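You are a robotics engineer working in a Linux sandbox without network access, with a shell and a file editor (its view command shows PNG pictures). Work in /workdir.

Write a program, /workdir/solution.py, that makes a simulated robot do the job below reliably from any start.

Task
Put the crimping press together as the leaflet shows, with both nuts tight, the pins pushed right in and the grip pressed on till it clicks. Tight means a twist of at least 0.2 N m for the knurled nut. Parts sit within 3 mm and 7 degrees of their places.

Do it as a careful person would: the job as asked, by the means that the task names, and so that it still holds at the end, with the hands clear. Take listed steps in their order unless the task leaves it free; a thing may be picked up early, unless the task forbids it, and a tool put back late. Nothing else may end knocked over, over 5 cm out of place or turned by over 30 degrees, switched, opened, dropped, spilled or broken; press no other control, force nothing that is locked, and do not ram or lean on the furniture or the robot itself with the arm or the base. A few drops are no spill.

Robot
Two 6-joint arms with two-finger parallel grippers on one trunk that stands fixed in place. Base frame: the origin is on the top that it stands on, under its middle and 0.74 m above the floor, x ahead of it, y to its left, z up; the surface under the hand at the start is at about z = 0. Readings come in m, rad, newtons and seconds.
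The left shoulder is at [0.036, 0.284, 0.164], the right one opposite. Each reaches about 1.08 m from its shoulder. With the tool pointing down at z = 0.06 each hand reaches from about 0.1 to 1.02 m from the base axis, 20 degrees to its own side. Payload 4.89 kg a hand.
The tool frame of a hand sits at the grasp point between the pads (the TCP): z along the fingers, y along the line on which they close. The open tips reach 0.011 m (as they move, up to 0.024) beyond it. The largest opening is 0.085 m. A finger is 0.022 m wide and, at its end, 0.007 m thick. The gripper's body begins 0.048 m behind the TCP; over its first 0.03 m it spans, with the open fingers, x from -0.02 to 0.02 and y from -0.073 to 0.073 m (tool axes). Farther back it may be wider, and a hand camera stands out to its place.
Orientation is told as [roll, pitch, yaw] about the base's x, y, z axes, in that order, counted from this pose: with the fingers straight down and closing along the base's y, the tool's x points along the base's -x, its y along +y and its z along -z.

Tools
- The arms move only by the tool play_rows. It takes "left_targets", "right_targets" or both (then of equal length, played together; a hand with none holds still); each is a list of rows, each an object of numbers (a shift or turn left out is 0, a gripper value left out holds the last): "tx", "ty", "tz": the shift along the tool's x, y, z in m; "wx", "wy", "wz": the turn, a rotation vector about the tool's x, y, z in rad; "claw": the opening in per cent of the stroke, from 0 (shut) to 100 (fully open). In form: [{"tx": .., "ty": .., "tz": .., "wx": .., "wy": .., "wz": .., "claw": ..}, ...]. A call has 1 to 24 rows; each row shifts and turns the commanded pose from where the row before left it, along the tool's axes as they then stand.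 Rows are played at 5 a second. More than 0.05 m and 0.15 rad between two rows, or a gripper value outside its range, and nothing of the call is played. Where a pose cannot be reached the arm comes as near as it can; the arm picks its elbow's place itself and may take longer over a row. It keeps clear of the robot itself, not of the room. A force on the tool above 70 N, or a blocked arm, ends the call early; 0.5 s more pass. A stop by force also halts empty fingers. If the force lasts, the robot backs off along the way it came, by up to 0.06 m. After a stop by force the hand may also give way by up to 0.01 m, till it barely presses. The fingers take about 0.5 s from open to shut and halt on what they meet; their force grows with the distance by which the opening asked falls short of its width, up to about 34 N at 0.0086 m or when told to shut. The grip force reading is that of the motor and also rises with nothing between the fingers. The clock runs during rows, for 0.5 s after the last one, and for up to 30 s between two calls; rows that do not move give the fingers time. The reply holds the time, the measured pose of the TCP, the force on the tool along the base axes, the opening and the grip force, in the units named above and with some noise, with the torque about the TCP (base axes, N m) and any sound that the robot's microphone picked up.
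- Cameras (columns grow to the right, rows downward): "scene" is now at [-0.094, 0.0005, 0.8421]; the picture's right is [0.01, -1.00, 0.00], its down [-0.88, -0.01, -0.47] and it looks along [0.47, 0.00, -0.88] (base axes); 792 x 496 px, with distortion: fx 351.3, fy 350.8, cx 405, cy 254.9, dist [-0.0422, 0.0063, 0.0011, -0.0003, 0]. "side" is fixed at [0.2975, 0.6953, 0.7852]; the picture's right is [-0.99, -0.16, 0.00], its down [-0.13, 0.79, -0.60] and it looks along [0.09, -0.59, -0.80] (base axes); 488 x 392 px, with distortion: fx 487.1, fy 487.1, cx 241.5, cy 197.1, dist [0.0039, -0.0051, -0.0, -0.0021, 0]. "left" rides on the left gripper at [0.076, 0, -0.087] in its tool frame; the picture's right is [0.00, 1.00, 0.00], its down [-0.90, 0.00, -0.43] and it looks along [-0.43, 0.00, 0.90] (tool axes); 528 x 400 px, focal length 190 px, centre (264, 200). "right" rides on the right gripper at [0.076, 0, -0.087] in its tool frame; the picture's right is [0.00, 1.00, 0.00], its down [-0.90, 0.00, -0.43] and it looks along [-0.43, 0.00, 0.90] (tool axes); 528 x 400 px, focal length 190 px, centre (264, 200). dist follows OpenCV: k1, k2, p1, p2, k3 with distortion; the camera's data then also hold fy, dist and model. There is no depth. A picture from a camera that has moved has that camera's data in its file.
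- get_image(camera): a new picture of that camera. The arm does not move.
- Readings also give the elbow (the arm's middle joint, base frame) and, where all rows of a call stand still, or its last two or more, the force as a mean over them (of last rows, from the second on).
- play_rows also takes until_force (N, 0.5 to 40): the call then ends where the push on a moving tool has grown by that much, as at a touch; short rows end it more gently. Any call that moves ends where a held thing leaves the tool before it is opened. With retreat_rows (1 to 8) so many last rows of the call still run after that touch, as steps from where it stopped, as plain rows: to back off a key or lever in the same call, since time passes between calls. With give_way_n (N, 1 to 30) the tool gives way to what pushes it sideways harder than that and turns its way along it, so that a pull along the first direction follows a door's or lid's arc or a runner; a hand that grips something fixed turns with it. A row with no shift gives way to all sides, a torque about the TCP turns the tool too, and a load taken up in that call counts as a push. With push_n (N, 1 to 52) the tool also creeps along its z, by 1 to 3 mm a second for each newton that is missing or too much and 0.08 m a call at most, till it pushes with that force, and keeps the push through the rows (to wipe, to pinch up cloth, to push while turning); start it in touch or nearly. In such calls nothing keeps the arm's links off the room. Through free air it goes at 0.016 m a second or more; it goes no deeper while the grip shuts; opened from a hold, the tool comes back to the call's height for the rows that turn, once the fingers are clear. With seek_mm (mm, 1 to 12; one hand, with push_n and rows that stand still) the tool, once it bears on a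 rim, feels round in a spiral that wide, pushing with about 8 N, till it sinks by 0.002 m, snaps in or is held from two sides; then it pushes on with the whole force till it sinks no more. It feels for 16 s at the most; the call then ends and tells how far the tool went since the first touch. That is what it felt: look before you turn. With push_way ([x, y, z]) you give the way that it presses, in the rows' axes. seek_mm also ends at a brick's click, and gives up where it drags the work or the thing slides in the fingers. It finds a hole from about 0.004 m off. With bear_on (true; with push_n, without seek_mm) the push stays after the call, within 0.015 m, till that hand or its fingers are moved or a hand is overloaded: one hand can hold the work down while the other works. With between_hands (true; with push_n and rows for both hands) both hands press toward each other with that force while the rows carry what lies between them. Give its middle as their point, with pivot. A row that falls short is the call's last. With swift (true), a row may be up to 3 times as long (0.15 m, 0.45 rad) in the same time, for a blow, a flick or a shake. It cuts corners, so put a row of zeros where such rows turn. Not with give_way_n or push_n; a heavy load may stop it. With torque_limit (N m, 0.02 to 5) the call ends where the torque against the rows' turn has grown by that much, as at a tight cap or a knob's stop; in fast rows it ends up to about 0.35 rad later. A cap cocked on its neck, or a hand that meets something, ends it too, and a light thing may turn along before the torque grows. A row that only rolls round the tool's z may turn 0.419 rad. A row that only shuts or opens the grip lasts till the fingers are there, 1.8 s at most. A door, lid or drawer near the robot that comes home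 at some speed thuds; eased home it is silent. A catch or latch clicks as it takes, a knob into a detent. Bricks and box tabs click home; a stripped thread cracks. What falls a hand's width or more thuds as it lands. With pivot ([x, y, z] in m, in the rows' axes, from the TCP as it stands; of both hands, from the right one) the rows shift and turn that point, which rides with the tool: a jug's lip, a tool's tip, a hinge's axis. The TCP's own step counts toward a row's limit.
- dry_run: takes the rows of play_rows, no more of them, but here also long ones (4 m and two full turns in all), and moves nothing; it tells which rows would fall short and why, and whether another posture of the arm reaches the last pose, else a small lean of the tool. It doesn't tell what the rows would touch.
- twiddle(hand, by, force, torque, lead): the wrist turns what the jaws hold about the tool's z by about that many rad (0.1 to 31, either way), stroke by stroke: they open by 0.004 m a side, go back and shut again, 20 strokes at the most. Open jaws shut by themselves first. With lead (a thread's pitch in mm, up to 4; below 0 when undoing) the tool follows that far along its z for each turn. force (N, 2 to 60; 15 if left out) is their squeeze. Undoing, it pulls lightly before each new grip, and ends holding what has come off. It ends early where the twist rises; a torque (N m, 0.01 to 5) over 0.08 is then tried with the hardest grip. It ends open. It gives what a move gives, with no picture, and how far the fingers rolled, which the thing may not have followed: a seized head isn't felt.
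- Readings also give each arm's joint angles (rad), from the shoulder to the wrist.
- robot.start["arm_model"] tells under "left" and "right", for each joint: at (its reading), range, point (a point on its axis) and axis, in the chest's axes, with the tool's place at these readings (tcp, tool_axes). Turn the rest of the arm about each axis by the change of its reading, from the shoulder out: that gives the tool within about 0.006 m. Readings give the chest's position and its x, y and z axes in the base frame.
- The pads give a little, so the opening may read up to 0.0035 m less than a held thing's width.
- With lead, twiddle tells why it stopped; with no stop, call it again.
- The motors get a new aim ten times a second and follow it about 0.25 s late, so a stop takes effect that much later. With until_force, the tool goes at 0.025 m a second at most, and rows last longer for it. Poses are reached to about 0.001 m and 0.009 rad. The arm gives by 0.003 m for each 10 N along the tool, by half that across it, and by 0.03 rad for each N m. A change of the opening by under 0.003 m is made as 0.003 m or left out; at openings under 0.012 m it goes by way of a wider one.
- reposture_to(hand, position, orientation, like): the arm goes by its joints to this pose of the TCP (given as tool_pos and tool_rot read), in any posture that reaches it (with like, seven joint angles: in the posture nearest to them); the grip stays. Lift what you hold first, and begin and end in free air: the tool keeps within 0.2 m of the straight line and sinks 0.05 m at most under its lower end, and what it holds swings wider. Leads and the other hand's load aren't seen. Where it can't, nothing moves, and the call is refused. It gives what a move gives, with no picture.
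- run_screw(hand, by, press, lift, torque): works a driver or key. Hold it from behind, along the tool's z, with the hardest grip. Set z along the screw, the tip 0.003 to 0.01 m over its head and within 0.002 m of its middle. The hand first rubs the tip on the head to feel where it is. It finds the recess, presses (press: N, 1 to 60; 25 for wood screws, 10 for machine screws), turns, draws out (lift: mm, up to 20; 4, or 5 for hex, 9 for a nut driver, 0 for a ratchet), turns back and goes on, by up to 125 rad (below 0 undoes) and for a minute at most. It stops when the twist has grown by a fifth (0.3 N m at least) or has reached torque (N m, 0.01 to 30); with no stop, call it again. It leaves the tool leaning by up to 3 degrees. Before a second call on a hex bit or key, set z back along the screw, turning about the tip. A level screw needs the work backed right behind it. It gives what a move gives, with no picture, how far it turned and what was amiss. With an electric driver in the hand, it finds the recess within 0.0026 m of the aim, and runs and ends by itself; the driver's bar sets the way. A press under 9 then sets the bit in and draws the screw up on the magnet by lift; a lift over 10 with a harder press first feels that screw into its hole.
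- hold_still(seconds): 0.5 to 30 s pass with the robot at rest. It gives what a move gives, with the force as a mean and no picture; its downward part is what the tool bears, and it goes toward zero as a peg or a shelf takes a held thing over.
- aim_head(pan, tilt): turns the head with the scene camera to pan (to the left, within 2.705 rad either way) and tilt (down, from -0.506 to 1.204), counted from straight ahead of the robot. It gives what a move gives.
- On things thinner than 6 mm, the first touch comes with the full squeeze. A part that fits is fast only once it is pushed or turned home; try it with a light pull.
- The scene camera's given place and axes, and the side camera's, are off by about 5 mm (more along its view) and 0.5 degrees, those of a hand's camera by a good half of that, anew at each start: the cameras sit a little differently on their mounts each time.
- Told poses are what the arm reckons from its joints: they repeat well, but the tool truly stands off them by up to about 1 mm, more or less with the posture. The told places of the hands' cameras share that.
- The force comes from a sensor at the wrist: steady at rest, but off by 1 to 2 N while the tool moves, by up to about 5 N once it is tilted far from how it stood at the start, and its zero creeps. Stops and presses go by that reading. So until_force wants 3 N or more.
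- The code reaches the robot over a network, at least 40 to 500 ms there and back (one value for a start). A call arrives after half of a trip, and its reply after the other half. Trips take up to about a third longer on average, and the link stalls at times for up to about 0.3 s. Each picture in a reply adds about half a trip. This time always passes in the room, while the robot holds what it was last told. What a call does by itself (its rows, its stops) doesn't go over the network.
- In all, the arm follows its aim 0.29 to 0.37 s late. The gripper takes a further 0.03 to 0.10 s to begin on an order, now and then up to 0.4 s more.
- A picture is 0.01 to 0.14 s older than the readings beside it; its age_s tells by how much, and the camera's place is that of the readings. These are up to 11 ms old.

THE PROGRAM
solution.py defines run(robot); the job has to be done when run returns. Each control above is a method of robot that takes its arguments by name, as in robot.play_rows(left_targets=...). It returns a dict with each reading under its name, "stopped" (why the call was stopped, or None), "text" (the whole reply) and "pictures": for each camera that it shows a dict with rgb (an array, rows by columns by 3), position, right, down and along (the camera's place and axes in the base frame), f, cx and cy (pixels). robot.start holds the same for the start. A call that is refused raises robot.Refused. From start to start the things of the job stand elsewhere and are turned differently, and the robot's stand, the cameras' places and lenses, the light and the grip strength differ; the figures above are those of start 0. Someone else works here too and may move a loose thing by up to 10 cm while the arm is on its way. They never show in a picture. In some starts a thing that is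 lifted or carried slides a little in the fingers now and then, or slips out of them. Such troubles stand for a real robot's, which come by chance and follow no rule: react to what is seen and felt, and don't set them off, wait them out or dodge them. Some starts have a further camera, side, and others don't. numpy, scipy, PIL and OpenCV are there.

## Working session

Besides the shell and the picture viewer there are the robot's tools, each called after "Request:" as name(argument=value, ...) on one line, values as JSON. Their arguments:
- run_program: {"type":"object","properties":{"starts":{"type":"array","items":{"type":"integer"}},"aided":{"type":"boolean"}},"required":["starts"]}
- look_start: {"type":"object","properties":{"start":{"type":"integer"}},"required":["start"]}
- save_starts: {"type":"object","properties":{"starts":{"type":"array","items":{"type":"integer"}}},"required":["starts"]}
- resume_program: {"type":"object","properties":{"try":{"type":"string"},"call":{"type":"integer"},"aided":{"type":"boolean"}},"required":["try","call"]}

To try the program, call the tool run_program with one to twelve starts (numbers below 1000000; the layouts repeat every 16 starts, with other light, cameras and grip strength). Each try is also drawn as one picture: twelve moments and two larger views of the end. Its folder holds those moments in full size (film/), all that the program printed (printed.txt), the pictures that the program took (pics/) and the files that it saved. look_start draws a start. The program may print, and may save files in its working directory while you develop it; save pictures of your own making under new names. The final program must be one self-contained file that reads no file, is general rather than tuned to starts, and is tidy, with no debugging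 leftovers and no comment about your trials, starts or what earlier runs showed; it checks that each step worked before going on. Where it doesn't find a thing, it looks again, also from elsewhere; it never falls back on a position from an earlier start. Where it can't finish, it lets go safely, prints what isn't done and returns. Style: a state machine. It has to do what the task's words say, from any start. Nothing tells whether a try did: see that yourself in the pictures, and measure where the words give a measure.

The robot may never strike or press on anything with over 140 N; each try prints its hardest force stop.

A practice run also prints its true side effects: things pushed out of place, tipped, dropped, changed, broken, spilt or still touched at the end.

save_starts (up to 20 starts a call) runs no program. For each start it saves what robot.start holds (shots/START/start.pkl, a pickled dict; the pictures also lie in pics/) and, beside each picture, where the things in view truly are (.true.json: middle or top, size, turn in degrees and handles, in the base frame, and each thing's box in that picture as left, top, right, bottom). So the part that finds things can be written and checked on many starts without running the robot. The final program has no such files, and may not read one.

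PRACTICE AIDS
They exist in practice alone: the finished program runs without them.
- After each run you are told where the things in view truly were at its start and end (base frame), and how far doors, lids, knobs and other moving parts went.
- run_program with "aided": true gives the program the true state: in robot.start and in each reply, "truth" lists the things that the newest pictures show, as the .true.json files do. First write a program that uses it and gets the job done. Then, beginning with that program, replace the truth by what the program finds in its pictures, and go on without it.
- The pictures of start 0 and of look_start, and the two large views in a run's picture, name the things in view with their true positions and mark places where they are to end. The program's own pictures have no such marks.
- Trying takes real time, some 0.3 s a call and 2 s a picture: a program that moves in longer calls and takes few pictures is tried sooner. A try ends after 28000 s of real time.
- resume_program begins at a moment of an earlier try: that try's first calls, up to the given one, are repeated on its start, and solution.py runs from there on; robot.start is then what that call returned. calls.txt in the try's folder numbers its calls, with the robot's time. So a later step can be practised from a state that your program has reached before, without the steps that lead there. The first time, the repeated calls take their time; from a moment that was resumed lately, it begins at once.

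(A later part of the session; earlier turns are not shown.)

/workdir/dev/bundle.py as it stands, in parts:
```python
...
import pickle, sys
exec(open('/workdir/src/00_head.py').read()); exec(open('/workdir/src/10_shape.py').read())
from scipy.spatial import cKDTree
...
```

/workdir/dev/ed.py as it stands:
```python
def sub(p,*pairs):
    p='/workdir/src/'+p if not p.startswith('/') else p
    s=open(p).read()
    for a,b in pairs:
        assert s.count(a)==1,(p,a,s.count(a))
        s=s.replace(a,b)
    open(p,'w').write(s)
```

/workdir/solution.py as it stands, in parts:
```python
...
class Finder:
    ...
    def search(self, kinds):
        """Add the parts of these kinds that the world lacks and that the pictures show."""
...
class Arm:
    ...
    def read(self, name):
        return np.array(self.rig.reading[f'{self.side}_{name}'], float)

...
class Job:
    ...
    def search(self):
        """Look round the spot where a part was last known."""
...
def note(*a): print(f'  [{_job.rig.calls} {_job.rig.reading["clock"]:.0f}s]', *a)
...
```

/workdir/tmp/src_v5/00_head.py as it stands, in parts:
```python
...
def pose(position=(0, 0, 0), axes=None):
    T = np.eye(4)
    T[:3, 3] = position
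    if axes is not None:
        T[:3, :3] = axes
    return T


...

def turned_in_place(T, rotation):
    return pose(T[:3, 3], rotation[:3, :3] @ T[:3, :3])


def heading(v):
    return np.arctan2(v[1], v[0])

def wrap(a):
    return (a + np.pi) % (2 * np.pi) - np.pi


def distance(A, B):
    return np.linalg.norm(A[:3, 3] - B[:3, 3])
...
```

```bash
cd /workdir && cat src/40_world.py src/55_find.py
```

```text
# ---------------------------------------------------------------- what stands where

class Thing:
    """One part, with its pose as last seen."""

    def __init__(self, kind, T, flat=True):
        self.kind, self.shape, self.pose, self.flat = kind, kind.shape, T, flat
        self.fitted, self.way_out = False, None

    @property
    def centre(self):
        return apply(self.pose, self.shape.middle)

    @property
    def marks(self):
        """Some points on its surface."""
        return apply(self.pose, self.shape.skin[::len(self.shape.skin) // 30, :3])


class World:
    """The press frame, and the parts that are in no hand."""

    def __init__(self, frame, feet):
        self.frame, self.feet = frame, feet
        self.things, self.in_hand, self.refuted = [], [], []

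    def lacks(self, kind):
        return kind.count - sum(t.kind is kind for t in self.things + self.in_hand)

    def loose(self, kinds=KINDS):
        return [t for t in self.things if t.kind in kinds and not t.fitted]

    def forget(self, thing):
        """A part is not where it was thought to be."""
        self.things.remove(thing)
        self.refuted.append(thing)

    def least_share(self, kind, T):
        """How well a part has to show in a pose to be believed; better where it has been sought in vain."""
        return kind.plain if any(t.kind is kind and distance(t.pose, T) < 25 for t in self.refuted) else kind.sure

    def bodies(self, skip=()):
        fixtures = [(shape, self.frame) for shape in (BASE, BOARD, HOLDERS, ROOM, TABLE) if shape not in skip]
        return fixtures + [(t.shape, t.pose) for t in self.things if t not in skip]

    def gap(self, balls, skip=(), least=30.0):
        """How near the balls come to anything, up to least."""
        columns = np.ascontiguousarray(balls.T)
        low, high = (columns[:3] - columns[3]).min(1), (columns[:3] + columns[3]).max(1)
        for shape, T in self.bodies(skip):
            middle = T[:3, :3] @ shape.middle + T[:3, 3]
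            if np.maximum(low - middle, middle - high).max() < shape.radius + least:
                least = shape.gap(T, columns.T, least)
        return least

    def ground(self, points):
        """The height of the table, the board or the base under the points."""
        local = apply(inverse(self.frame), points)[..., :2]
        on = [((local > low[:2]) & (local < high[:2])).all(-1) for low, high in (BASE.bounds[0], BOARD.bounds[0])]
        return np.select(on, (BASE_TOP, BOARD_TOP), 0.0)

    def is_open(self, points):
        """Which points lie over the table, and not under the robot or the leaflet."""
        x, y, _ = np.moveaxis(apply(inverse(self.frame), points), -1, 0)
        beside = np.min([np.linalg.norm((points - foot)[..., :2], axis=-1) for foot in self.feet], 0) > 80
        return beside & (x < 400) & (abs(y) < 640) & ((x < 200) | (abs(y) > 215))

    def board_edge(self, point):
        """The outward direction of the board's nearest edge, and the distance from it."""
        local, (low, high) = apply(inverse(self.frame), point), BOARD.bounds[0]
        beyond = np.r_[(local - high)[:2], (low - local)[:2]]
        return self.frame[:3, :3] @ (X, Y, -X, -Y)[beyond.argmax()], abs(beyond.max())

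    def dropped(self, shape, T):
        """The pose let down on to the ground."""
        skin = placed(T, shape.skin)[:, :3]
        return shift(z=(self.ground(skin) - skin[:, 2]).max()) @ T

    def gap_to_rest(self, kind, T):
        """How far a part floats over the fixtures (above 0) or is sunk in them; 0 in its holder."""
        if any(distance(T, self.frame @ home) < 15 for home in kind.homes):
            return 0.0
        return self.gap(placed(T, kind.shape.skin), self.things)


# ---------------------------------------------------------------- finding the kit and its parts

CELL = 3.0
PLAN = np.stack(np.mgrid[-60:750:CELL, -660:660:CELL, :1], -1)[:, :, 0]


def bar_peaks(plan, length, width, yaws, count):
    """The places where a bar of that size fits a plan view best: (share of it filled, pose) pairs."""
    half = int(np.hypot(length, width) / 2 / CELL) + 5
    around = CELL * np.stack(np.mgrid[-half:half + 1, -half:half + 1, :1], -1)[:, :, 0]
    scores = []
    for yaw in yaws:
        x, y, _ = np.moveaxis(apply(turn(-yaw * Z), around), 2, 0)
        outside = np.maximum(abs(x) - length / 2, abs(y) - width / 2)
        inner, rim = outside < 0, (outside > 4) & (outside < 14)
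        scores.append(cv2.filter2D(np.float32(plan), -1, inner / inner.sum() - 0.7 * rim / rim.sum(),
                                   borderType=cv2.BORDER_CONSTANT))
    best, peaks = np.max(scores, 0), []
    for _ in range(count):
        i, j = np.unravel_index(best.argmax(), best.shape)
        peaks.append((best[i, j], pose(PLAN[i, j]) @ turn(yaws[np.argmax([s[i, j] for s in scores])] * Z)))
        cv2.circle(best, (int(j), int(i)), int(max(18, length / 3) / CELL), -1, -1)
    return peaks


def find_base(shot):
    """The press frame, to about a centimetre, from the green of the base in the head camera's picture; or None."""
    local = (PLAN + BASE_TOP * Z - 1000 * shot['position']) @ np.stack([shot['right'], shot['down'], shot['along']], 1)
    lens = np.array([[shot['f'], 0, shot['cx']], [0, shot.get('fy', shot['f']), shot['cy']], [0, 0, 1]])
    pixels = cv2.projectPoints(local.reshape(-1, 3), np.zeros(3), np.zeros(3), lens, shot.get('dist'))[0]
    green = sample(colour_cues(shot['rgb'])['green'], pixels.reshape(*PLAN.shape[:2], 2)) * (local[..., 2] > 0)
    share, T = bar_peaks(green, 104, 200, np.arange(-60, 61, 2) * DEG, 1)[0]
    return T @ shift(x=10) if share > 0.4 else None


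def calibrate(frame, pictures):
    """Fit the press frame and the cameras' mounts to the base, the board and each hand's own finger pads."""
    mounts, pads = list({id(p.mount): p.mount for p in pictures}.values()), []
    for mount in mounts:
        own = [p for p in pictures if p.mount is mount]
        fingers, shifts = Shape([pad(own[0].opening, s) for s in SIDES]), lattice(1.5, 9, 9, 12)
        pads += [Sighting(p, fingers, Estimate(np.eye(4)), None, p.tool) for p in own]
        offset = shifts[sum(s.support(shifts, every=4) for s in pads[-len(own):]).argmax()]
        mount.change(np.r_[-offset @ mount.about[:3, :3], 0, 0, 0])
    guesses, shifts = [frame @ turn(yaw * DEG * Z) for yaw in (-2, 0, 2)], lattice(2.5, 26, 26, 0)
    scores = np.array([sum(Sighting(p, BASE, Estimate(T)).support(shifts, every=7) for p in pictures) for T in guesses])
    k, j = np.unravel_index(scores.argmax(), scores.shape)
    base = Estimate(pose(shifts[j]) @ guesses[k], (10, 10, 0.3, 1e-3, 1e-3, 0.1))
    sightings = [Sighting(p, BASE, base) for p in pictures]
    board = [Sighting(p, BOARD, base, [(BASE, base.pose)], weight=0.3) for p in pictures]
    adjust(sightings + board + pads, [base] + mounts, (5, 4, 3, 2, 2))
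    return base.pose if agreement(sightings)[1] > 0.1 else None


class Guess(namedtuple('Guess', 'evidence share kind pose flat')):
    """A pose in which a part may lie; the share is its evidence for each pixel of its edges."""

    @property
    def centre(self):
        return apply(self.pose, self.kind.shape.middle)


FLAT, FREE = (5, 5, 0.4, 0.004, 0.004, 0.3), (5, 5, 4, 0.25, 0.25, 0.3)


def strongest(guesses):
    return max(guesses, key=lambda guess: guess.evidence)


def overlap(a, b):
    """Whether two parts, or guesses of them, take the same room."""
    inner = 0.75 * a.kind.shape.skin[::3] + 0.25 * np.r_[a.kind.shape.middle, 0]
    return b.kind.shape.gap(b.pose, placed(a.pose, inner), 1.0) < 0


def is_within(spot, guess):
    return np.linalg.norm(placed(guess.pose, guess.kind.shape.skin)[:, :2] - spot[:2], axis=1).min() < 7


class Finder:
    """Finds parts in a set of pictures."""

    def __init__(self, world, pictures):
        self.world, self.pictures = world, pictures
        for picture in pictures:
            picture.wood = [(BOARD, world.frame)]

    def views_of(self, centre, skip, count=4):
        """The nearest pictures that show a place, each with the bodies that may stand in the way."""
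        bodies = self.world.bodies([TABLE, BOARD, *skip])
        around, views = centre + lattice(8, 8, 8, 0), []
        for p in sorted(self.pictures, key=lambda p: np.linalg.norm(p.pose[:3, 3] - centre)):
            if len(views) < count and p.shows(around, bodies).mean() > 0.5:
                views.append(p)
        return views, bodies

    def spots(self, kind, count):
        """Where the pictures agree on something of that kind's colour and size that is not yet accounted for."""
        low, high = kind.shape.corners.min(0), kind.shape.corners.max(0)
        length = (high - low).max()
        ground = self.world.ground(PLAN)
        heights = (8, 25, 46) if kind is PUNCH else (12,)
        votes, weights = np.zeros((2, len(heights)) + ground.shape)
        for p in self.pictures:
            known = p.cover(p.bodies + self.world.bodies([TABLE, BOARD, BASE]) + [(POSTS, self.world.frame)])
            open_ = 1 - np.float32(cv2.dilate(known, np.ones((5, 5), np.uint8)))
            cue = p.cues[kind.colour] * (1 - p.cover([(BASE, self.world.frame)]) if kind.colour in ('green', 'steel') else 1)
            for k, height in enumerate(heights):
                local = apply(inverse(p.pose), PLAN + (ground + height)[..., None] * Z)
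                pixels = p.project(local)
                weight = sample(open_, pixels) * (250 / np.linalg.norm(local, axis=2)) ** 3
                votes[k] += weight * sample(np.float32(cue), pixels)
                weights[k] += weight
        plans = votes / (weights + 0.12) * self.world.is_open(PLAN)
        if length > 100:
            return [T for share, T in bar_peaks(plans[0], length, 30 if kind.colour != 'steel' else 14,
                                                np.arange(0, 180, 3) * DEG, 2) if share > 0.1]
        return [T for share, T in bar_peaks(np.mean(plans, 0) + np.max(plans, 0), 22, 22, [0], count) if share > 0.2]

    def rest_poses(self, kind, spot, usual):
        """The usual, or the other, ways in which a part may lie over a spot: (pose, spread) pairs."""
        shape, centre = kind.shape, spot[:3, 3]
        outward, gap = self.world.board_edge(centre)
        found = []
        for k, (down, period) in enumerate(kind.downs):
            level = swing(down, -Z)
            if shape.radius > 60:
                long_axis = heading(level[:3, :3] @ Y)
                yaws = heading(spot[:3, 0]) - long_axis + np.add.outer(np.arange(0, period, np.pi), [-0.04, 0, 0.04]).ravel()
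            else:
                yaws = np.arange(0, period, 18 * DEG) if period else [0.0]
            leans = (0, 18, 36) if gap < 18 and k == 0 and shape.radius < 30 else (0,)
            for yaw, lean in itertools.product(yaws, [lean for lean in leans if usual == (k + lean == 0)]):
                T = pose(centre) @ turn(cross(Z, outward) * lean * DEG) @ turn(yaw * Z) @ level @ pose(-shape.middle)
                if lean or gap > 18:
                    found.append((self.world.dropped(shape, T), FREE if lean else FLAT))
                else:
                    found += [(shift(z=z - apply(T, shape.corners)[:, 2].min()) @ T, FLAT) for z in (0, BOARD_TOP)]
        return found

    def refine(self, kind, T, spread, views, bodies):
        estimate = Estimate(T, spread, pose(apply(T, kind.shape.middle)))
        sightings = [Sighting(p, kind.shape, estimate, bodies) for p in views]
        adjust(sightings, [estimate], (3, 2) if spread is FLAT else (5, 3, 3, 2))
        evidence, share = agreement(sightings, kind.colour)
        trust = (1 - 0.1 * (spread is FREE)) * (1 - 0.1 * np.clip(abs(self.world.gap_to_rest(kind, estimate.pose)) - 1.5, 0, 6))
        return Guess(evidence * trust, share * trust, kind, estimate.pose, spread is FLAT)

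    def identify(self, kind, guesses, views, span, tries=3):
        """The best pose for a kind among guesses that lie close together."""
        shifts, ranked = lattice(max(2, span / 6), span, span, 0), []
        for T, spread in guesses:
            support = sum(Sighting(p, kind.shape, Estimate(T), None).support(shifts, kind.colour, 3) for p in views[0][:3])
            ranked.append((-support.max(), len(ranked), pose(shifts[support.argmax()]) @ T, spread))
        return strongest(self.refine(kind, T, spread, *views) for _, _, T, spread in sorted(ranked)[:tries])

    def examine(self, kinds, spot, skip=()):
        """For each kind, its best pose at a spot.  Other ways to lie are tried where the usual one fits badly."""
        centre = spot[:3, 3] * (1, 1, 0)
        views = self.views_of(centre + (self.world.ground(centre) + 14) * Z, skip)
        if not views[0]:
            return []
        found = {}
        for usual in (True, False):
            for kind in kinds:
                guess = self.identify(kind, self.rest_poses(kind, spot, usual), views, kind.leeway, 2 if usual else 4)
                found[kind] = strongest([guess, found.get(kind, guess)])
            best = strongest(found.values())
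            found[best.kind] = strongest([best, self.refine(best.kind, best.pose, FREE, *views)])
            if best.share > 0.55 and found[best.kind] is best:
                break
        return list(found.values())

    def at_home(self, kind, skip=()):
        """The best pose for a part in its holder, where it may also have tipped."""
        homes = [self.world.frame @ home for home in kind.homes]
        views = (self.views_of(apply(homes[0], kind.shape.middle) + 10 * Z, [HOLDERS, *skip])[0],
                 self.world.bodies([TABLE, BOARD, *skip]))
        return strongest(self.refine(kind, home, FREE if k else FLAT, *views) for k, home in enumerate(homes))

    def search(self, kinds):
        """Add the parts of these kinds that the world lacks and that the pictures show."""
        world = self.world
        for kind in [k for k in kinds if k.homes and world.lacks(k)]:
            guess = self.at_home(kind)
            if guess.share > world.least_share(kind, guess.pose):
                world.things.append(Thing(kind, guess.pose, guess.flat))
        for group in SEARCH_ORDER:
            wanted = [k for k in group if k in kinds and world.lacks(k)]
            if not wanted:
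                continue
            places = []
            for spot in self.spots(wanted[0], sum(map(world.lacks, wanted)) + (6 if PUNCH in wanted else 2)):
                if not any(is_within(spot[:3, 3], g) for place in places for g in place if g.share > 0.45):
                    places.append(self.examine(wanted, spot))
                if sum(strongest(place).share > 0.45 for place in places if place) >= sum(map(world.lacks, wanted)):
                    break
            self.assign(wanted, [place for place in places if place])

    def assign(self, kinds, places):
        """Give each lacking part the place that makes the best whole."""
        world, apart = self.world, []
        for place in sorted(places, key=lambda place: -strongest(place).evidence):
            if not any(overlap(strongest(place), strongest(other)) for other in apart):
                apart.append(place)
        slots = [k for k, kind in enumerate(kinds) for _ in range(world.lacks(kind))]
        worth = np.array([[max(place[k].share, 0) * (place[k].evidence / max(strongest(place).evidence, 1)) for k in slots]
                          for place in apart]).reshape(-1, len(slots))
        for i, j in zip(*linear_sum_assignment(worth, maximize=True)):
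            guess = apart[i][slots[j]]
            if guess.share > world.least_share(guess.kind, guess.pose) and not any(overlap(guess, thing) for thing in world.things):
                world.things.append(Thing(guess.kind, guess.pose, guess.flat))
```

```bash
cd /workdir && cat > dev/final.py <<'EOF'
#!/usr/bin/env python3
"""Build the tidy solution.py: the sources without note lines."""
import glob,ast,re,collections
s=''.join(open(f).read() for f in sorted(glob.glob('/workdir/src/*.py')))
s=''.join(l for l in s.splitlines(True) if not l.lstrip().startswith('note('))
assert not re.search(r'\b(note|off)\(',s)
tree=ast.parse(s); open('/workdir/solution.py','w').write(s)
words=collections.Counter(re.findall(r'[A-Za-z_]\w*',s))
names={n.name for n in ast.walk(tree) if isinstance(n,(ast.FunctionDef,ast.ClassDef))}|{n.id for n in ast.walk(tree) if isinstance(n,ast.Name) and isinstance(n.ctx,ast.Store)}|{n.attr for n in ast.walk(tree) if isinstance(n,ast.Attribute) and isinstance(n.ctx,ast.Store)}|{(a.asname or a.name) for n in ast.walk(tree) if isinstance(n,(ast.Import,ast.ImportFrom)) for a in n.names}
print('used once:',sorted(n for n in names if words[n]<2))
for f in [n for n in ast.walk(tree) if isinstance(n,ast.FunctionDef)]:
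    st={n.id for n in ast.walk(f) if isinstance(n,ast.Name) and isinstance(n.ctx,ast.Store)}|{a.arg for a in f.args.args}
    ld={n.id for n in ast.walk(f) if isinstance(n,ast.Name) and isinstance(n.ctx,ast.Load)}
    if st-ld-{'_','self'}: print('unused in',f.name,st-ld-{'_','self'})
print(s.count('\n'),'lines; longest',max(map(len,s.splitlines())))
EOF
python3 dev/final.py
```

```text
used once: ['align', 'approach', 'choose', 'finish', 'recover', 'release', 'replan', 'secure', 'turned_in_place', 'wrap']
unused in places {'tool'}
2161 lines; longest 138
```

```bash
cd /workdir && cat > tmp/ed1.py <<'EOF'
exec(open('dev/ed.py').read())
sub('00_head.py',
("""def turned_in_place(T, rotation):
    return pose(T[:3, 3], rotation[:3, :3] @ T[:3, :3])


""",""),
("""def wrap(a):
    return (a + np.pi) % (2 * np.pi) - np.pi


""",""))
EOF
python3 tmp/ed1.py && echo "def wrap(a): return (a + np.pi) % (2 * np.pi) - np.pi" >> dev/lib.py && python3 dev/final.py && python3 -c "import solution" && cp solution.py tmp/final_v1.py
```

```text
used once: ['align', 'approach', 'choose', 'finish', 'recover', 'release', 'replan', 'secure']
unused in places {'tool'}
2153 lines; longest 138
```

Request:
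run_program(starts=[65,70,71,77,100,101,104,106,107,108,110,111])

```text
start 65: the program ran to its end; ended at 909 s after 439 calls; force stops 0; side effects: none; picture: runs/021_start65/film.png
truly, at the start (base frame, m): anvil die middle [0.211, 0.154, 0.02], turned -65.0 degrees; die pin middle [0.463, 0.115, 0.057], turned -90.0 degrees; spring seat middle [0.314, 0.106, 0.015], turned -71.0 degrees; return spring middle [0.447, 0.264, 0.029], turned 167.0 degrees; guide bush middle [0.424, 0.125, 0.019], turned 151.0 degrees; spring seat middle [0.274, 0.151, 0.015], turned 67.0 degrees; return spring middle [0.325, 0.157, 0.029], turned -90.0 degrees; guide bush middle [0.449, 0.071, 0.019], turned 48.0 degrees; ram plate middle [0.256, 0.299, 0.017], turned 153.0 degrees; crimping punch middle [0.428, 0.176, 0.034], turned -176.0 degrees; thrust cap middle [0.213, -0.417, 0.025], turned 155.0 degrees; press head middle [0.395, -0.056, 0.029], turned 92.0 degrees; cam lever middle [0.435, -0.297, 0.047], turned -90.0 degrees; pivot pin middle [0.35, -0.24, 0.025], turned -90.0 degrees; knurled nut middle [0.199, -0.205, 0.009], turned -30.0 degrees; knurled nut middle [0.255, -0.28, 0.017], turned -90.0 degrees
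truly, at the end (base frame, m): anvil die middle [0.32, -0.065, 0.044], turned -90.0 degrees; die pin middle [0.294, -0.065, 0.035], turned -70.0 degrees; spring seat middle [0.32, 0.011, 0.039], turned -46.0 degrees; return spring middle [0.32, -0.141, 0.065], turned 178.0 degrees; guide bush middle [0.319, -0.141, 0.094], turned 153.0 degrees; spring seat middle [0.32, -0.141, 0.039], turned 103.0 degrees; return spring middle [0.321, 0.011, 0.065], turned -68.0 degrees; guide bush middle [0.32, 0.011, 0.094], turned 135.0 degrees; ram plate middle [0.319, -0.065, 0.097], turned 90.0 degrees; crimping punch middle [0.32, -0.065, 0.089], turned -160.0 degrees; thrust cap middle [0.32, -0.065, 0.124], turned 127.0 degrees; press head middle [0.319, -0.065, 0.145], turned -90.0 degrees; cam lever middle [0.32, -0.111, 0.173], turned -92.0 degrees; pivot pin middle [0.314, -0.065, 0.152], turned -90.0 degrees; knurled nut middle [0.32, 0.011, 0.146], turned -92.0 degrees; knurled nut middle [0.32, -0.141, 0.146], turned -174.0 degrees
the anvil die is in
the die pin is in
the spring seat is in
the spring seat is in
the return spring is in
the return spring is in
the guide bush is in
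the guide bush is in
the ram plate is in
the crimping punch is in
the thrust cap is in
the press head is in
the knurled nut has slid in the fingers
the knurled nut is in
the knurled nut is in
the cam lever is in
the pivot pin is in
the grip is in
the press is assembled

start 70: the program ran to its end; ended at 996 s after 467 calls; force stops 0; side effects: none; picture: runs/021_start70/film.png
truly, at the start (base frame, m): anvil die middle [0.223, -0.016, 0.02], turned 141.0 degrees; die pin middle [0.463, 0.115, 0.057], turned -90.0 degrees; spring seat middle [0.203, 0.09, 0.012], turned 57.0 degrees; return spring middle [0.325, 0.095, 0.029], turned -90.0 degrees; guide bush middle [0.488, 0.008, 0.019], turned -50.0 degrees; spring seat middle [0.425, 0.199, 0.015], turned 74.0 degrees; return spring middle [0.284, 0.074, 0.029], turned 95.0 degrees; guide bush middle [0.385, 0.12, 0.019], turned -19.0 degrees; ram plate middle [0.28, 0.284, 0.017], turned 145.0 degrees; crimping punch middle [0.481, 0.259, 0.034], turned -61.0 degrees; thrust cap middle [0.177, -0.399, 0.016], turned -55.0 degrees; press head middle [0.427, -0.099, 0.029], turned -90.0 degrees; cam lever middle [0.435, -0.297, 0.047], turned -90.0 degrees; pivot pin middle [0.35, -0.24, 0.025], turned -90.0 degrees; knurled nut middle [0.194, -0.249, 0.013], turned -89.0 degrees; knurled nut middle [0.231, -0.298, 0.017], turned -10.0 degrees
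truly, at the end (base frame, m): anvil die middle [0.321, -0.066, 0.044], turned 90.0 degrees; die pin middle [0.295, -0.066, 0.035], turned -67.0 degrees; spring seat middle [0.321, 0.011, 0.039], turned 73.0 degrees; return spring middle [0.321, -0.141, 0.065], turned -71.0 degrees; guide bush middle [0.32, -0.142, 0.094], turned -20.0 degrees; spring seat middle [0.32, -0.142, 0.039], turned 107.0 degrees; return spring middle [0.32, 0.01, 0.065], turned 136.0 degrees; guide bush middle [0.321, 0.011, 0.094], turned 15.0 degrees; ram plate middle [0.321, -0.066, 0.097], turned 90.0 degrees; crimping punch middle [0.321, -0.066, 0.089], turned -50.0 degrees; thrust cap middle [0.321, -0.066, 0.124], turned -84.0 degrees; press head middle [0.321, -0.066, 0.145], turned -90.0 degrees; cam lever middle [0.321, -0.112, 0.173], turned -91.0 degrees; pivot pin middle [0.315, -0.066, 0.152], turned -89.0 degrees; knurled nut middle [0.32, -0.141, 0.146], turned -67.0 degrees; knurled nut middle [0.321, 0.011, 0.146], turned -61.0 degrees
the anvil die is in
the die pin is in
the spring seat has slid in the fingers
the spring seat is in
the spring seat is in
the return spring is in
the return spring is in
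the guide bush is in
the guide bush is in
the ram plate is in
the crimping punch is in
the thrust cap is in
the press head is in
the knurled nut is in
the knurled nut is in
the cam lever is in
the pivot pin is in
ALIGN: the grip slipped from the fingers
the grip is in
the press is assembled

start 71: the program ran to its end; ended at 1014 s after 424 calls; force stops 0; side effects: none; picture: runs/021_start71/film.png
truly, at the start (base frame, m): anvil die middle [0.231, 0.101, 0.02], turned 35.0 degrees; die pin middle [0.463, 0.115, 0.057], turned -90.0 degrees; spring seat middle [0.321, 0.061, 0.015], turned 85.0 degrees; return spring middle [0.221, 0.045, 0.029], turned 102.0 degrees; guide bush middle [0.403, -0.155, 0.019], turned 123.0 degrees; spring seat middle [0.229, 0.254, 0.015], turned -114.0 degrees; return spring middle [0.427, 0.204, 0.029], turned 43.0 degrees; guide bush middle [0.397, 0.139, 0.019], turned 11.0 degrees; ram plate middle [0.376, 0.291, 0.017], turned -29.0 degrees; crimping punch middle [0.51, 0.197, 0.025], turned -92.0 degrees; thrust cap middle [0.194, -0.41, 0.019], turned -179.0 degrees; press head middle [0.45, -0.065, 0.029], turned -90.0 degrees; cam lever middle [0.435, -0.297, 0.047], turned -90.0 degrees; pivot pin middle [0.35, -0.24, 0.025], turned -90.0 degrees; knurled nut middle [0.214, -0.178, 0.017], turned 126.0 degrees; knurled nut middle [0.293, -0.259, 0.017], turned 81.0 degrees
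truly, at the end (base frame, m): anvil die middle [0.32, -0.065, 0.044], turned 90.0 degrees; die pin middle [0.294, -0.065, 0.035], turned -75.0 degrees; spring seat middle [0.32, 0.011, 0.039], turned 20.0 degrees; return spring middle [0.321, 0.011, 0.065], turned 107.0 degrees; guide bush middle [0.32, -0.141, 0.094], turned 107.0 degrees; spring seat middle [0.32, -0.14, 0.039], turned -81.0 degrees; return spring middle [0.32, -0.141, 0.065], turned 75.0 degrees; guide bush middle [0.32, 0.011, 0.094], turned 29.0 degrees; ram plate middle [0.32, -0.064, 0.097], turned -90.0 degrees; crimping punch middle [0.32, -0.064, 0.089], turned -78.0 degrees; thrust cap middle [0.32, -0.064, 0.124], turned 178.0 degrees; press head middle [0.32, -0.065, 0.145], turned -90.0 degrees; cam lever middle [0.32, -0.111, 0.173], turned -95.0 degrees; pivot pin middle [0.314, -0.064, 0.152], turned -90.0 degrees; knurled nut middle [0.32, 0.011, 0.146], turned 78.0 degrees; knurled nut middle [0.32, -0.141, 0.146], turned 45.0 degrees
the anvil die is in
the die pin is in
the spring seat is in
the spring seat is in
the return spring is not where it was
the return spring is in
the return spring is in
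the guide bush is in
the guide bush is in
the ram plate is in
the crimping punch is in
the thrust cap is in
the press head is in
the knurled nut is in
the knurled nut is in
the cam lever is in
the pivot pin is in
the grip is in
the press is assembled

start 77: the program ran to its end; ended at 941 s after 429 calls; force stops 0; side effects: none; picture: runs/021_start77/film.png
truly, at the start (base frame, m): anvil die middle [0.219, 0.025, 0.02], turned -143.0 degrees; die pin middle [0.463, 0.115, 0.057], turned -90.0 degrees; spring seat middle [0.241, 0.195, 0.015], turned -62.0 degrees; return spring middle [0.217, 0.271, 0.029], turned -136.0 degrees; guide bush middle [0.396, 0.018, 0.019], turned -163.0 degrees; spring seat middle [0.204, 0.128, 0.012], turned 74.0 degrees; return spring middle [0.459, 0.27, 0.029], turned 39.0 degrees; guide bush middle [0.484, 0.057, 0.019], turned 160.0 degrees; ram plate middle [0.374, 0.283, 0.017], turned -66.0 degrees; crimping punch middle [0.301, 0.149, 0.034], turned 15.0 degrees; thrust cap middle [0.211, -0.425, 0.025], turned 72.0 degrees; press head middle [0.483, -0.069, 0.029], turned -84.0 degrees; cam lever middle [0.435, -0.297, 0.047], turned -90.0 degrees; pivot pin middle [0.35, -0.24, 0.025], turned -90.0 degrees; knurled nut middle [0.197, -0.205, 0.008], turned 145.0 degrees; knurled nut middle [0.2, -0.283, 0.01], turned -22.0 degrees
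truly, at the end (base frame, m): anvil die middle [0.32, -0.065, 0.044], turned -90.0 degrees; die pin middle [0.294, -0.065, 0.035], turned -72.0 degrees; spring seat middle [0.32, -0.141, 0.039], turned -37.0 degrees; return spring middle [0.32, 0.011, 0.065], turned -70.0 degrees; guide bush middle [0.32, 0.011, 0.094], turned -132.0 degrees; spring seat middle [0.32, 0.011, 0.039], turned 87.0 degrees; return spring middle [0.32, -0.14, 0.065], turned 54.0 degrees; guide bush middle [0.32, -0.141, 0.094], turned -169.0 degrees; ram plate middle [0.319, -0.064, 0.097], turned -90.0 degrees; crimping punch middle [0.32, -0.065, 0.089], turned 41.0 degrees; thrust cap middle [0.32, -0.065, 0.124], turned 42.0 degrees; press head middle [0.32, -0.065, 0.145], turned -90.0 degrees; cam lever middle [0.32, -0.111, 0.173], turned -92.0 degrees; pivot pin middle [0.314, -0.065, 0.152], turned -91.0 degrees; knurled nut middle [0.32, 0.011, 0.146], turned 124.0 degrees; knurled nut middle [0.32, -0.141, 0.146], turned -85.0 degrees
the anvil die is in
the die pin is in
the spring seat is in
the spring seat is in
the return spring is in
the return spring is in
the guide bush is in
the guide bush is in
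the ram plate is in
the crimping punch is in
the thrust cap is in
the press head is in
the knurled nut is in
the knurled nut has slid in the fingers
the knurled nut is in
the cam lever is in
the pivot pin is in
the grip is in
the press is assembled

start 100: the program ran to its end; ended at 1033 s after 481 calls; force stops 0; side effects: none; picture: runs/021_start100/film.png
truly, at the start (base frame, m): anvil die middle [0.202, 0.155, 0.02], turned 71.0 degrees; die pin middle [0.413, 0.115, 0.057], turned -90.0 degrees; spring seat middle [0.449, 0.206, 0.015], turned 158.0 degrees; return spring middle [0.484, 0.262, 0.011], turned 87.0 degrees; guide bush middle [0.351, -0.123, 0.019], turned 146.0 degrees; spring seat middle [0.389, 0.248, 0.015], turned 18.0 degrees; return spring middle [0.186, 0.253, 0.029], turned 0.0 degrees; guide bush middle [0.409, 0.081, 0.019], turned 66.0 degrees; ram plate middle [0.31, 0.339, 0.015], turned 109.0 degrees; crimping punch middle [0.263, 0.102, 0.034], turned 58.0 degrees; thrust cap middle [0.261, -0.418, 0.025], turned -103.0 degrees; press head middle [0.4, -0.065, 0.029], turned -90.0 degrees; cam lever middle [0.385, -0.297, 0.047], turned -90.0 degrees; pivot pin middle [0.3, -0.24, 0.025], turned -90.0 degrees; knurled nut middle [0.238, -0.216, 0.017], turned -176.0 degrees; knurled nut middle [0.205, -0.28, 0.017], turned -90.0 degrees
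truly, at the end (base frame, m): anvil die middle [0.27, -0.065, 0.044], turned 90.0 degrees; die pin middle [0.244, -0.065, 0.035], turned -57.0 degrees; spring seat middle [0.27, 0.012, 0.039], turned 160.0 degrees; return spring middle [0.27, -0.14, 0.065], turned -139.0 degrees; guide bush middle [0.27, 0.011, 0.094], turned 103.0 degrees; spring seat middle [0.27, -0.141, 0.039], turned 34.0 degrees; return spring middle [0.271, 0.012, 0.065], turned 67.0 degrees; guide bush middle [0.27, -0.141, 0.094], turned 155.0 degrees; ram plate middle [0.27, -0.065, 0.097], turned 90.0 degrees; crimping punch middle [0.269, -0.065, 0.089], turned 83.0 degrees; thrust cap middle [0.27, -0.064, 0.124], turned -102.0 degrees; press head middle [0.27, -0.064, 0.145], turned -90.0 degrees; cam lever middle [0.27, -0.11, 0.173], turned -94.0 degrees; pivot pin middle [0.264, -0.064, 0.152], turned -90.0 degrees; knurled nut middle [0.27, 0.011, 0.146], turned 132.0 degrees; knurled nut middle [0.27, -0.141, 0.146], turned -156.0 degrees
PICK: the anvil die slipped from the fingers
the anvil die is in
the die pin is in
the spring seat is in
the spring seat is in
the return spring is in
PICK: the return spring slipped from the fingers
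the return spring is in
the guide bush is in
the guide bush is not where it was
PICK: the guide bush slipped from the fingers
the guide bush is in
the ram plate is in
the crimping punch is in
INSERT: the thrust cap stopped 2.7 mm short of its place
the thrust cap has slid in the fingers
the thrust cap is in
the press head is in
the knurled nut is in
the knurled nut is in
the cam lever is in
the pivot pin is in
the grip is in
the press is assembled

start 101: the program ran to its end; ended at 870 s after 404 calls; force stops 0; side effects: none; picture: runs/021_start101/film.png
truly, at the start (base frame, m): anvil die middle [0.275, 0.205, 0.02], turned -179.0 degrees; die pin middle [0.463, 0.215, 0.057], turned -90.0 degrees; spring seat middle [0.211, 0.008, 0.015], turned 168.0 degrees; return spring middle [0.235, 0.055, 0.029], turned 1.0 degrees; guide bush middle [0.491, 0.168, 0.019], turned 37.0 degrees; spring seat middle [0.423, 0.3, 0.015], turned 160.0 degrees; return spring middle [0.228, 0.135, 0.029], turned 123.0 degrees; guide bush middle [0.389, 0.18, 0.019], turned 42.0 degrees; ram plate middle [0.3, 0.403, 0.017], turned -49.0 degrees; crimping punch middle [0.199, 0.251, 0.025], turned 69.0 degrees; thrust cap middle [0.27, -0.272, 0.025], turned 25.0 degrees; press head middle [0.45, 0.035, 0.029], turned -90.0 degrees; cam lever middle [0.435, -0.197, 0.047], turned -90.0 degrees; pivot pin middle [0.35, -0.14, 0.025], turned -90.0 degrees; knurled nut middle [0.309, -0.097, 0.017], turned 107.0 degrees; knurled nut middle [0.245, -0.17, 0.017], turned 145.0 degrees
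truly, at the end (base frame, m): anvil die middle [0.32, 0.035, 0.044], turned -90.0 degrees; die pin middle [0.294, 0.035, 0.035], turned -79.0 degrees; spring seat middle [0.321, 0.111, 0.039], turned -170.0 degrees; return spring middle [0.321, -0.041, 0.065], turned 42.0 degrees; guide bush middle [0.32, -0.041, 0.094], turned 54.0 degrees; spring seat middle [0.32, -0.041, 0.039], turned 161.0 degrees; return spring middle [0.321, 0.111, 0.065], turned 141.0 degrees; guide bush middle [0.32, 0.111, 0.094], turned 59.0 degrees; ram plate middle [0.32, 0.035, 0.097], turned -90.0 degrees; crimping punch middle [0.32, 0.035, 0.089], turned 145.0 degrees; thrust cap middle [0.32, 0.035, 0.124], turned -8.0 degrees; press head middle [0.32, 0.035, 0.145], turned -90.0 degrees; cam lever middle [0.32, -0.011, 0.173], turned -93.0 degrees; pivot pin middle [0.314, 0.035, 0.152], turned -90.0 degrees; knurled nut middle [0.32, 0.111, 0.146], turned 162.0 degrees; knurled nut middle [0.32, -0.041, 0.146], turned 94.0 degrees
the anvil die is in
the die pin is in
the spring seat is in
the spring seat is in
the return spring is in
the return spring is in
the guide bush is in
the guide bush is in
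the ram plate is in
the crimping punch is in
the thrust cap is in
the press head is in
the knurled nut is in
the knurled nut is in
the cam lever is in
the pivot pin is in
the grip is in
the press is assembled

start 104: the program ran to its end; ended at 1117 s after 508 calls; force stops 0; side effects: none; picture: runs/021_start104/film.png
truly, at the start (base frame, m): anvil die middle [0.211, 0.277, 0.02], turned 130.0 degrees; die pin middle [0.463, 0.115, 0.057], turned -90.0 degrees; spring seat middle [0.282, 0.168, 0.015], turned -114.0 degrees; return spring middle [0.178, -0.169, 0.011], turned -91.0 degrees; guide bush middle [0.404, 0.158, 0.019], turned -153.0 degrees; spring seat middle [0.213, 0.168, 0.015], turned -81.0 degrees; return spring middle [0.315, 0.096, 0.029], turned 113.0 degrees; guide bush middle [0.401, -0.054, 0.019], turned -4.0 degrees; ram plate middle [0.357, 0.299, 0.017], turned -56.0 degrees; crimping punch middle [0.511, 0.266, 0.025], turned 12.0 degrees; press head middle [0.45, -0.065, 0.029], turned -90.0 degrees; cam lever middle [0.435, -0.297, 0.047], turned -90.0 degrees; pivot pin middle [0.35, -0.24, 0.025], turned -90.0 degrees; knurled nut middle [0.228, -0.235, 0.017], turned -169.0 degrees; knurled nut middle [0.291, -0.286, 0.017], turned -26.0 degrees; lever grip middle [0.384, -0.319, 0.021], turned 132.0 degrees
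truly, at the end (base frame, m): anvil die middle [0.32, -0.065, 0.044], turned -90.0 degrees; die pin middle [0.294, -0.065, 0.035], turned -79.0 degrees; spring seat middle [0.32, 0.012, 0.039], turned -98.0 degrees; return spring middle [0.321, -0.14, 0.065], turned 133.0 degrees; guide bush middle [0.32, -0.141, 0.094], turned -137.0 degrees; spring seat middle [0.32, -0.14, 0.039], turned -41.0 degrees; return spring middle [0.32, 0.011, 0.065], turned 147.0 degrees; guide bush middle [0.32, 0.011, 0.094], turned -29.0 degrees; ram plate middle [0.321, -0.065, 0.097], turned -90.0 degrees; crimping punch middle [0.32, -0.065, 0.089], turned 20.0 degrees; press head middle [0.32, -0.064, 0.145], turned -90.0 degrees; cam lever middle [0.32, -0.11, 0.173], turned -93.0 degrees; pivot pin middle [0.314, -0.064, 0.152], turned -90.0 degrees; knurled nut middle [0.32, 0.012, 0.146], turned 141.0 degrees; knurled nut middle [0.32, -0.14, 0.146], turned -94.0 degrees; lever grip middle [0.32, -0.172, 0.195], turned 74.0 degrees
the anvil die is in
the die pin is in
the spring seat is in
the spring seat is in
the return spring is in
the return spring is in
the guide bush has slid in the fingers
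the guide bush is in
the guide bush is in
the ram plate is in
the crimping punch is in
ALIGN: the thrust cap slipped from the fingers
the thrust cap is in
the press head is not where it was
the press head is in
the knurled nut is in
the knurled nut is in
the cam lever is in
the pivot pin is not where it was
the pivot pin is in
the grip is in
the press is assembled

start 106: the program ran to its end; ended at 852 s after 412 calls; force stops 0; side effects: none; picture: runs/021_start106/film.png
truly, at the start (base frame, m): anvil die middle [0.199, 0.094, 0.017], turned -90.0 degrees; die pin middle [0.463, 0.065, 0.057], turned -90.0 degrees; spring seat middle [0.288, 0.124, 0.015], turned -120.0 degrees; return spring middle [0.231, -0.136, 0.029], turned -108.0 degrees; guide bush middle [0.412, 0.063, 0.019], turned -40.0 degrees; spring seat middle [0.214, 0.224, 0.015], turned -21.0 degrees; return spring middle [0.282, 0.031, 0.029], turned 16.0 degrees; guide bush middle [0.438, 0.007, 0.019], turned -76.0 degrees; ram plate middle [0.331, 0.222, 0.017], turned 35.0 degrees; crimping punch middle [0.51, 0.199, 0.025], turned 96.0 degrees; thrust cap middle [0.281, -0.421, 0.025], turned 165.0 degrees; press head middle [0.45, -0.115, 0.029], turned -90.0 degrees; cam lever middle [0.435, -0.346, 0.047], turned -90.0 degrees; pivot pin middle [0.35, -0.29, 0.025], turned -90.0 degrees; knurled nut middle [0.22, -0.237, 0.017], turned -95.0 degrees; knurled nut middle [0.212, -0.323, 0.017], turned 117.0 degrees
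truly, at the end (base frame, m): anvil die middle [0.32, -0.115, 0.044], turned -90.0 degrees; die pin middle [0.294, -0.115, 0.035], turned -63.0 degrees; spring seat middle [0.32, -0.038, 0.039], turned -95.0 degrees; return spring middle [0.32, -0.19, 0.065], turned -147.0 degrees; guide bush middle [0.321, -0.191, 0.094], turned -10.0 degrees; spring seat middle [0.32, -0.191, 0.039], turned 18.0 degrees; return spring middle [0.32, -0.039, 0.065], turned 50.0 degrees; guide bush middle [0.32, -0.039, 0.094], turned -118.0 degrees; ram plate middle [0.321, -0.115, 0.097], turned -90.0 degrees; crimping punch middle [0.32, -0.114, 0.089], turned 110.0 degrees; thrust cap middle [0.321, -0.115, 0.124], turned 166.0 degrees; press head middle [0.32, -0.114, 0.145], turned -90.0 degrees; cam lever middle [0.321, -0.16, 0.173], turned -89.0 degrees; pivot pin middle [0.315, -0.114, 0.152], turned -90.0 degrees; knurled nut middle [0.32, -0.039, 0.146], turned -157.0 degrees; knurled nut middle [0.32, -0.191, 0.146], turned 41.0 degrees
the anvil die is in
the die pin is in
the spring seat is in
the spring seat is in
the return spring is in
the return spring is in
the guide bush is in
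the guide bush is in
the ram plate is in
the crimping punch is in
the thrust cap is in
the press head is in
the knurled nut is in
the knurled nut is in
the cam lever is in
the pivot pin is in
the grip is in
the press is assembled

start 107: the program ran to its end; ended at 1028 s after 448 calls; force stops 0; side effects: none; picture: runs/021_start107/film.png
truly, at the start (base frame, m): anvil die middle [0.211, 0.272, 0.02], turned -16.0 degrees; die pin middle [0.463, 0.115, 0.057], turned -90.0 degrees; spring seat middle [0.307, 0.073, 0.015], turned -169.0 degrees; return spring middle [0.234, -0.098, 0.029], turned 25.0 degrees; guide bush middle [0.495, -0.039, 0.019], turned -105.0 degrees; spring seat middle [0.411, 0.163, 0.015], turned -137.0 degrees; return spring middle [0.294, 0.141, 0.029], turned -89.0 degrees; guide bush middle [0.355, 0.139, 0.019], turned 26.0 degrees; ram plate middle [0.363, 0.291, 0.017], turned 141.0 degrees; crimping punch middle [0.231, 0.032, 0.034], turned 128.0 degrees; thrust cap middle [0.264, -0.393, 0.025], turned -14.0 degrees; press head middle [0.409, -0.089, 0.029], turned -96.0 degrees; cam lever middle [0.435, -0.296, 0.047], turned -90.0 degrees; pivot pin middle [0.35, -0.24, 0.025], turned -90.0 degrees; knurled nut middle [0.201, -0.265, 0.011], turned 118.0 degrees; knurled nut middle [0.255, -0.28, 0.017], turned -90.0 degrees
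truly, at the end (base frame, m): anvil die middle [0.32, -0.064, 0.044], turned 90.0 degrees; die pin middle [0.294, -0.065, 0.035], turned -67.0 degrees; spring seat middle [0.32, 0.011, 0.039], turned -132.0 degrees; return spring middle [0.321, -0.14, 0.065], turned 2.0 degrees; guide bush middle [0.32, -0.14, 0.094], turned -136.0 degrees; spring seat middle [0.32, -0.141, 0.039], turned -100.0 degrees; return spring middle [0.32, 0.012, 0.065], turned -56.0 degrees; guide bush middle [0.32, 0.011, 0.094], turned 45.0 degrees; ram plate middle [0.32, -0.064, 0.097], turned 90.0 degrees; crimping punch middle [0.32, -0.065, 0.089], turned 170.0 degrees; thrust cap middle [0.32, -0.064, 0.124], turned -27.0 degrees; press head middle [0.32, -0.064, 0.145], turned -90.0 degrees; cam lever middle [0.32, -0.11, 0.173], turned -92.0 degrees; pivot pin middle [0.314, -0.063, 0.152], turned -90.0 degrees; knurled nut middle [0.32, -0.14, 0.146], turned 74.0 degrees; knurled nut middle [0.32, 0.012, 0.146], turned -128.0 degrees
the anvil die is in
the die pin is in
the spring seat is in
PICK: the fingers missed the spring seat
the spring seat is in
the return spring is in
the return spring is in
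the guide bush is in
the guide bush is in
the ram plate is in
the crimping punch is in
the thrust cap is in
the press head is in
the knurled nut is in
the knurled nut has slid in the fingers
the knurled nut is in
the cam lever is in
the pivot pin is in
the grip is in
the press is assembled

start 108: the program ran to its end; ended at 1015 s after 458 calls; force stops 0; side effects: none; picture: runs/021_start108/film.png
truly, at the start (base frame, m): anvil die middle [0.309, 0.144, 0.02], turned -29.0 degrees; die pin middle [0.463, 0.115, 0.057], turned -90.0 degrees; spring seat middle [0.198, 0.074, 0.006], turned 124.0 degrees; return spring middle [0.253, 0.227, 0.029], turned -178.0 degrees; guide bush middle [0.494, -0.117, 0.019], turned -163.0 degrees; spring seat middle [0.221, 0.276, 0.015], turned -90.0 degrees; return spring middle [0.228, -0.117, 0.029], turned 95.0 degrees; guide bush middle [0.411, 0.1, 0.019], turned -40.0 degrees; ram plate middle [0.395, 0.291, 0.017], turned 17.0 degrees; crimping punch middle [0.409, 0.195, 0.034], turned 156.0 degrees; thrust cap middle [0.223, -0.341, 0.025], turned -107.0 degrees; press head middle [0.42, -0.092, 0.029], turned 108.0 degrees; cam lever middle [0.435, -0.297, 0.047], turned -90.0 degrees; pivot pin middle [0.35, -0.24, 0.025], turned -90.0 degrees; knurled nut middle [0.283, -0.215, 0.017], turned 38.0 degrees; knurled nut middle [0.236, -0.289, 0.017], turned -25.0 degrees
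truly, at the end (base frame, m): anvil die middle [0.32, -0.065, 0.044], turned 90.0 degrees; die pin middle [0.294, -0.065, 0.035], turned -70.0 degrees; spring seat middle [0.32, 0.011, 0.039], turned 125.0 degrees; return spring middle [0.319, -0.14, 0.065], turned -157.0 degrees; guide bush middle [0.32, -0.14, 0.094], turned -179.0 degrees; spring seat middle [0.32, -0.141, 0.039], turned -45.0 degrees; return spring middle [0.32, 0.011, 0.065], turned 70.0 degrees; guide bush middle [0.32, 0.011, 0.094], turned -13.0 degrees; ram plate middle [0.32, -0.064, 0.097], turned -90.0 degrees; crimping punch middle [0.32, -0.064, 0.089], turned 170.0 degrees; thrust cap middle [0.32, -0.064, 0.124], turned -150.0 degrees; press head middle [0.32, -0.064, 0.145], turned -90.0 degrees; cam lever middle [0.32, -0.111, 0.173], turned -93.0 degrees; pivot pin middle [0.314, -0.064, 0.152], turned -90.0 degrees; knurled nut middle [0.32, 0.011, 0.146], turned 2.0 degrees; knurled nut middle [0.32, -0.141, 0.146], turned -78.0 degrees
the anvil die is in
the die pin is in
the spring seat is in
the spring seat is in
the return spring is in
the return spring is in
the guide bush is in
the guide bush is in
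INSERT: the ram plate stopped 2.5 mm short of its place
the ram plate is in
the crimping punch is in
the thrust cap is in
INSERT: the press head stopped 4.6 mm short of its place
the press head has slid in the fingers
the press head is in
the knurled nut is in
the knurled nut is in
the cam lever has slid in the fingers
the cam lever is in
the pivot pin is in
PICK: the grip slipped from the fingers
ALIGN: the grip slipped from the fingers
the grip is in
the press is assembled

start 110: the program ran to its end; ended at 933 s after 444 calls; force stops 0; side effects: none; picture: runs/021_start110/film.png
truly, at the start (base frame, m): anvil die middle [0.28, 0.261, 0.02], turned -15.0 degrees; die pin middle [0.463, 0.215, 0.057], turned -90.0 degrees; spring seat middle [0.225, 0.054, 0.015], turned -18.0 degrees; return spring middle [0.408, 0.279, 0.029], turned 141.0 degrees; guide bush middle [0.44, 0.156, 0.019], turned -163.0 degrees; spring seat middle [0.256, 0.366, 0.015], turned 91.0 degrees; return spring middle [0.23, 0.007, 0.029], turned 163.0 degrees; guide bush middle [0.497, 0.182, 0.019], turned 4.0 degrees; ram plate middle [0.402, 0.428, 0.016], turned 48.0 degrees; crimping punch middle [0.51, 0.332, 0.025], turned -179.0 degrees; thrust cap middle [0.074, -0.261, 0.016], turned -137.0 degrees; press head middle [0.45, 0.035, 0.029], turned -90.0 degrees; cam lever middle [0.435, -0.197, 0.047], turned -90.0 degrees; pivot pin middle [0.35, -0.14, 0.025], turned -90.0 degrees; knurled nut middle [0.317, -0.098, 0.017], turned -156.0 degrees; knurled nut middle [0.255, -0.18, 0.017], turned -90.0 degrees
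truly, at the end (base frame, m): anvil die middle [0.32, 0.035, 0.044], turned 90.0 degrees; die pin middle [0.294, 0.035, 0.035], turned -75.0 degrees; spring seat middle [0.32, 0.111, 0.039], turned 23.0 degrees; return spring middle [0.319, -0.041, 0.065], turned 150.0 degrees; guide bush middle [0.32, 0.111, 0.094], turned -121.0 degrees; spring seat middle [0.32, -0.041, 0.039], turned 100.0 degrees; return spring middle [0.321, 0.11, 0.065], turned -145.0 degrees; guide bush middle [0.319, -0.041, 0.094], turned 15.0 degrees; ram plate middle [0.32, 0.035, 0.097], turned -91.0 degrees; crimping punch middle [0.32, 0.035, 0.089], turned -175.0 degrees; thrust cap middle [0.32, 0.035, 0.124], turned 124.0 degrees; press head middle [0.32, 0.035, 0.145], turned -91.0 degrees; cam lever middle [0.32, -0.011, 0.173], turned -94.0 degrees; pivot pin middle [0.314, 0.035, 0.152], turned -89.0 degrees; knurled nut middle [0.32, 0.111, 0.146], turned -103.0 degrees; knurled nut middle [0.319, -0.041, 0.146], turned -137.0 degrees
the anvil die is in
the die pin is in
the spring seat is in
the spring seat is in
the return spring is in
the return spring is in
ALIGN: the guide bush slipped from the fingers
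the guide bush is in
the guide bush is in
the ram plate is in
the crimping punch is in
INSERT: the thrust cap stopped 3.7 mm short of its place
the thrust cap has slid in the fingers
the thrust cap is in
the press head is in
the knurled nut is in
the knurled nut is in
the cam lever is in
the pivot pin is in
the grip is in
the press is assembled

start 111: the program ran to its end; ended at 921 s after 439 calls; force stops 0; side effects: none; picture: runs/021_start111/film.png
truly, at the start (base frame, m): anvil die middle [0.223, 0.005, 0.02], turned -86.0 degrees; die pin middle [0.463, 0.215, 0.057], turned -90.0 degrees; spring seat middle [0.483, 0.299, 0.015], turned -92.0 degrees; return spring middle [0.3, 0.212, 0.029], turned -30.0 degrees; guide bush middle [0.423, 0.172, 0.019], turned 158.0 degrees; spring seat middle [0.225, 0.213, 0.015], turned 0.0 degrees; return spring middle [0.174, 0.132, 0.011], turned -90.0 degrees; guide bush middle [0.411, 0.113, 0.019], turned -170.0 degrees; ram plate middle [0.259, 0.377, 0.017], turned -71.0 degrees; crimping punch middle [0.215, 0.25, 0.034], turned 33.0 degrees; thrust cap middle [0.102, -0.256, 0.016], turned -19.0 degrees; press head middle [0.473, -0.024, 0.029], turned -99.0 degrees; cam lever middle [0.435, -0.197, 0.047], turned -90.0 degrees; pivot pin middle [0.35, -0.14, 0.025], turned -90.0 degrees; knurled nut middle [0.302, -0.178, 0.017], turned 76.0 degrees; knurled nut middle [0.199, -0.145, 0.009], turned 16.0 degrees
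truly, at the end (base frame, m): anvil die middle [0.32, 0.035, 0.044], turned -90.0 degrees; die pin middle [0.294, 0.035, 0.035], turned -75.0 degrees; spring seat middle [0.32, -0.041, 0.039], turned -94.0 degrees; return spring middle [0.32, 0.11, 0.065], turned -7.0 degrees; guide bush middle [0.32, -0.041, 0.094], turned 167.0 degrees; spring seat middle [0.32, 0.111, 0.039], turned 58.0 degrees; return spring middle [0.32, -0.04, 0.065], turned 0.0 degrees; guide bush middle [0.32, 0.111, 0.094], turned -137.0 degrees; ram plate middle [0.32, 0.036, 0.097], turned -90.0 degrees; crimping punch middle [0.32, 0.035, 0.089], turned 78.0 degrees; thrust cap middle [0.32, 0.035, 0.124], turned -106.0 degrees; press head middle [0.32, 0.035, 0.145], turned -90.0 degrees; cam lever middle [0.32, -0.011, 0.173], turned -92.0 degrees; pivot pin middle [0.314, 0.036, 0.152], turned -90.0 degrees; knurled nut middle [0.32, -0.041, 0.146], turned 36.0 degrees; knurled nut middle [0.32, 0.111, 0.146], turned -38.0 degrees
the anvil die is in
the die pin is in
the spring seat is in
PICK: the fingers missed the spring seat
the spring seat is in
the return spring is in
the return spring is in
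the guide bush is in
the guide bush is in
the ram plate is in
the crimping punch is in
the thrust cap is in
the press head is in
the knurled nut has slid in the fingers
the knurled nut is in
the knurled nut is in
the cam lever is in
the pivot pin is in
the grip is in
the press is assembled
```

```bash
cd /workdir && ls runs/021_start108 runs/021_start108/film | head -40; python3 -c "
from PIL import Image; print(Image.open('runs/021_start108/film.png').size)"
```

```text
runs/021_start108:
calls.txt
film
film.png
pics
printed.txt
solution.py

runs/021_start108/film:
00_0s.png
01_39s.png
02_93s.png
03_139s.png
04_177s.png
05_267s.png
06_331s.png
07_456s.png
08_566s.png
09_778s.png
10_911s.png
11_1015s.png
(1280, 1000)
```

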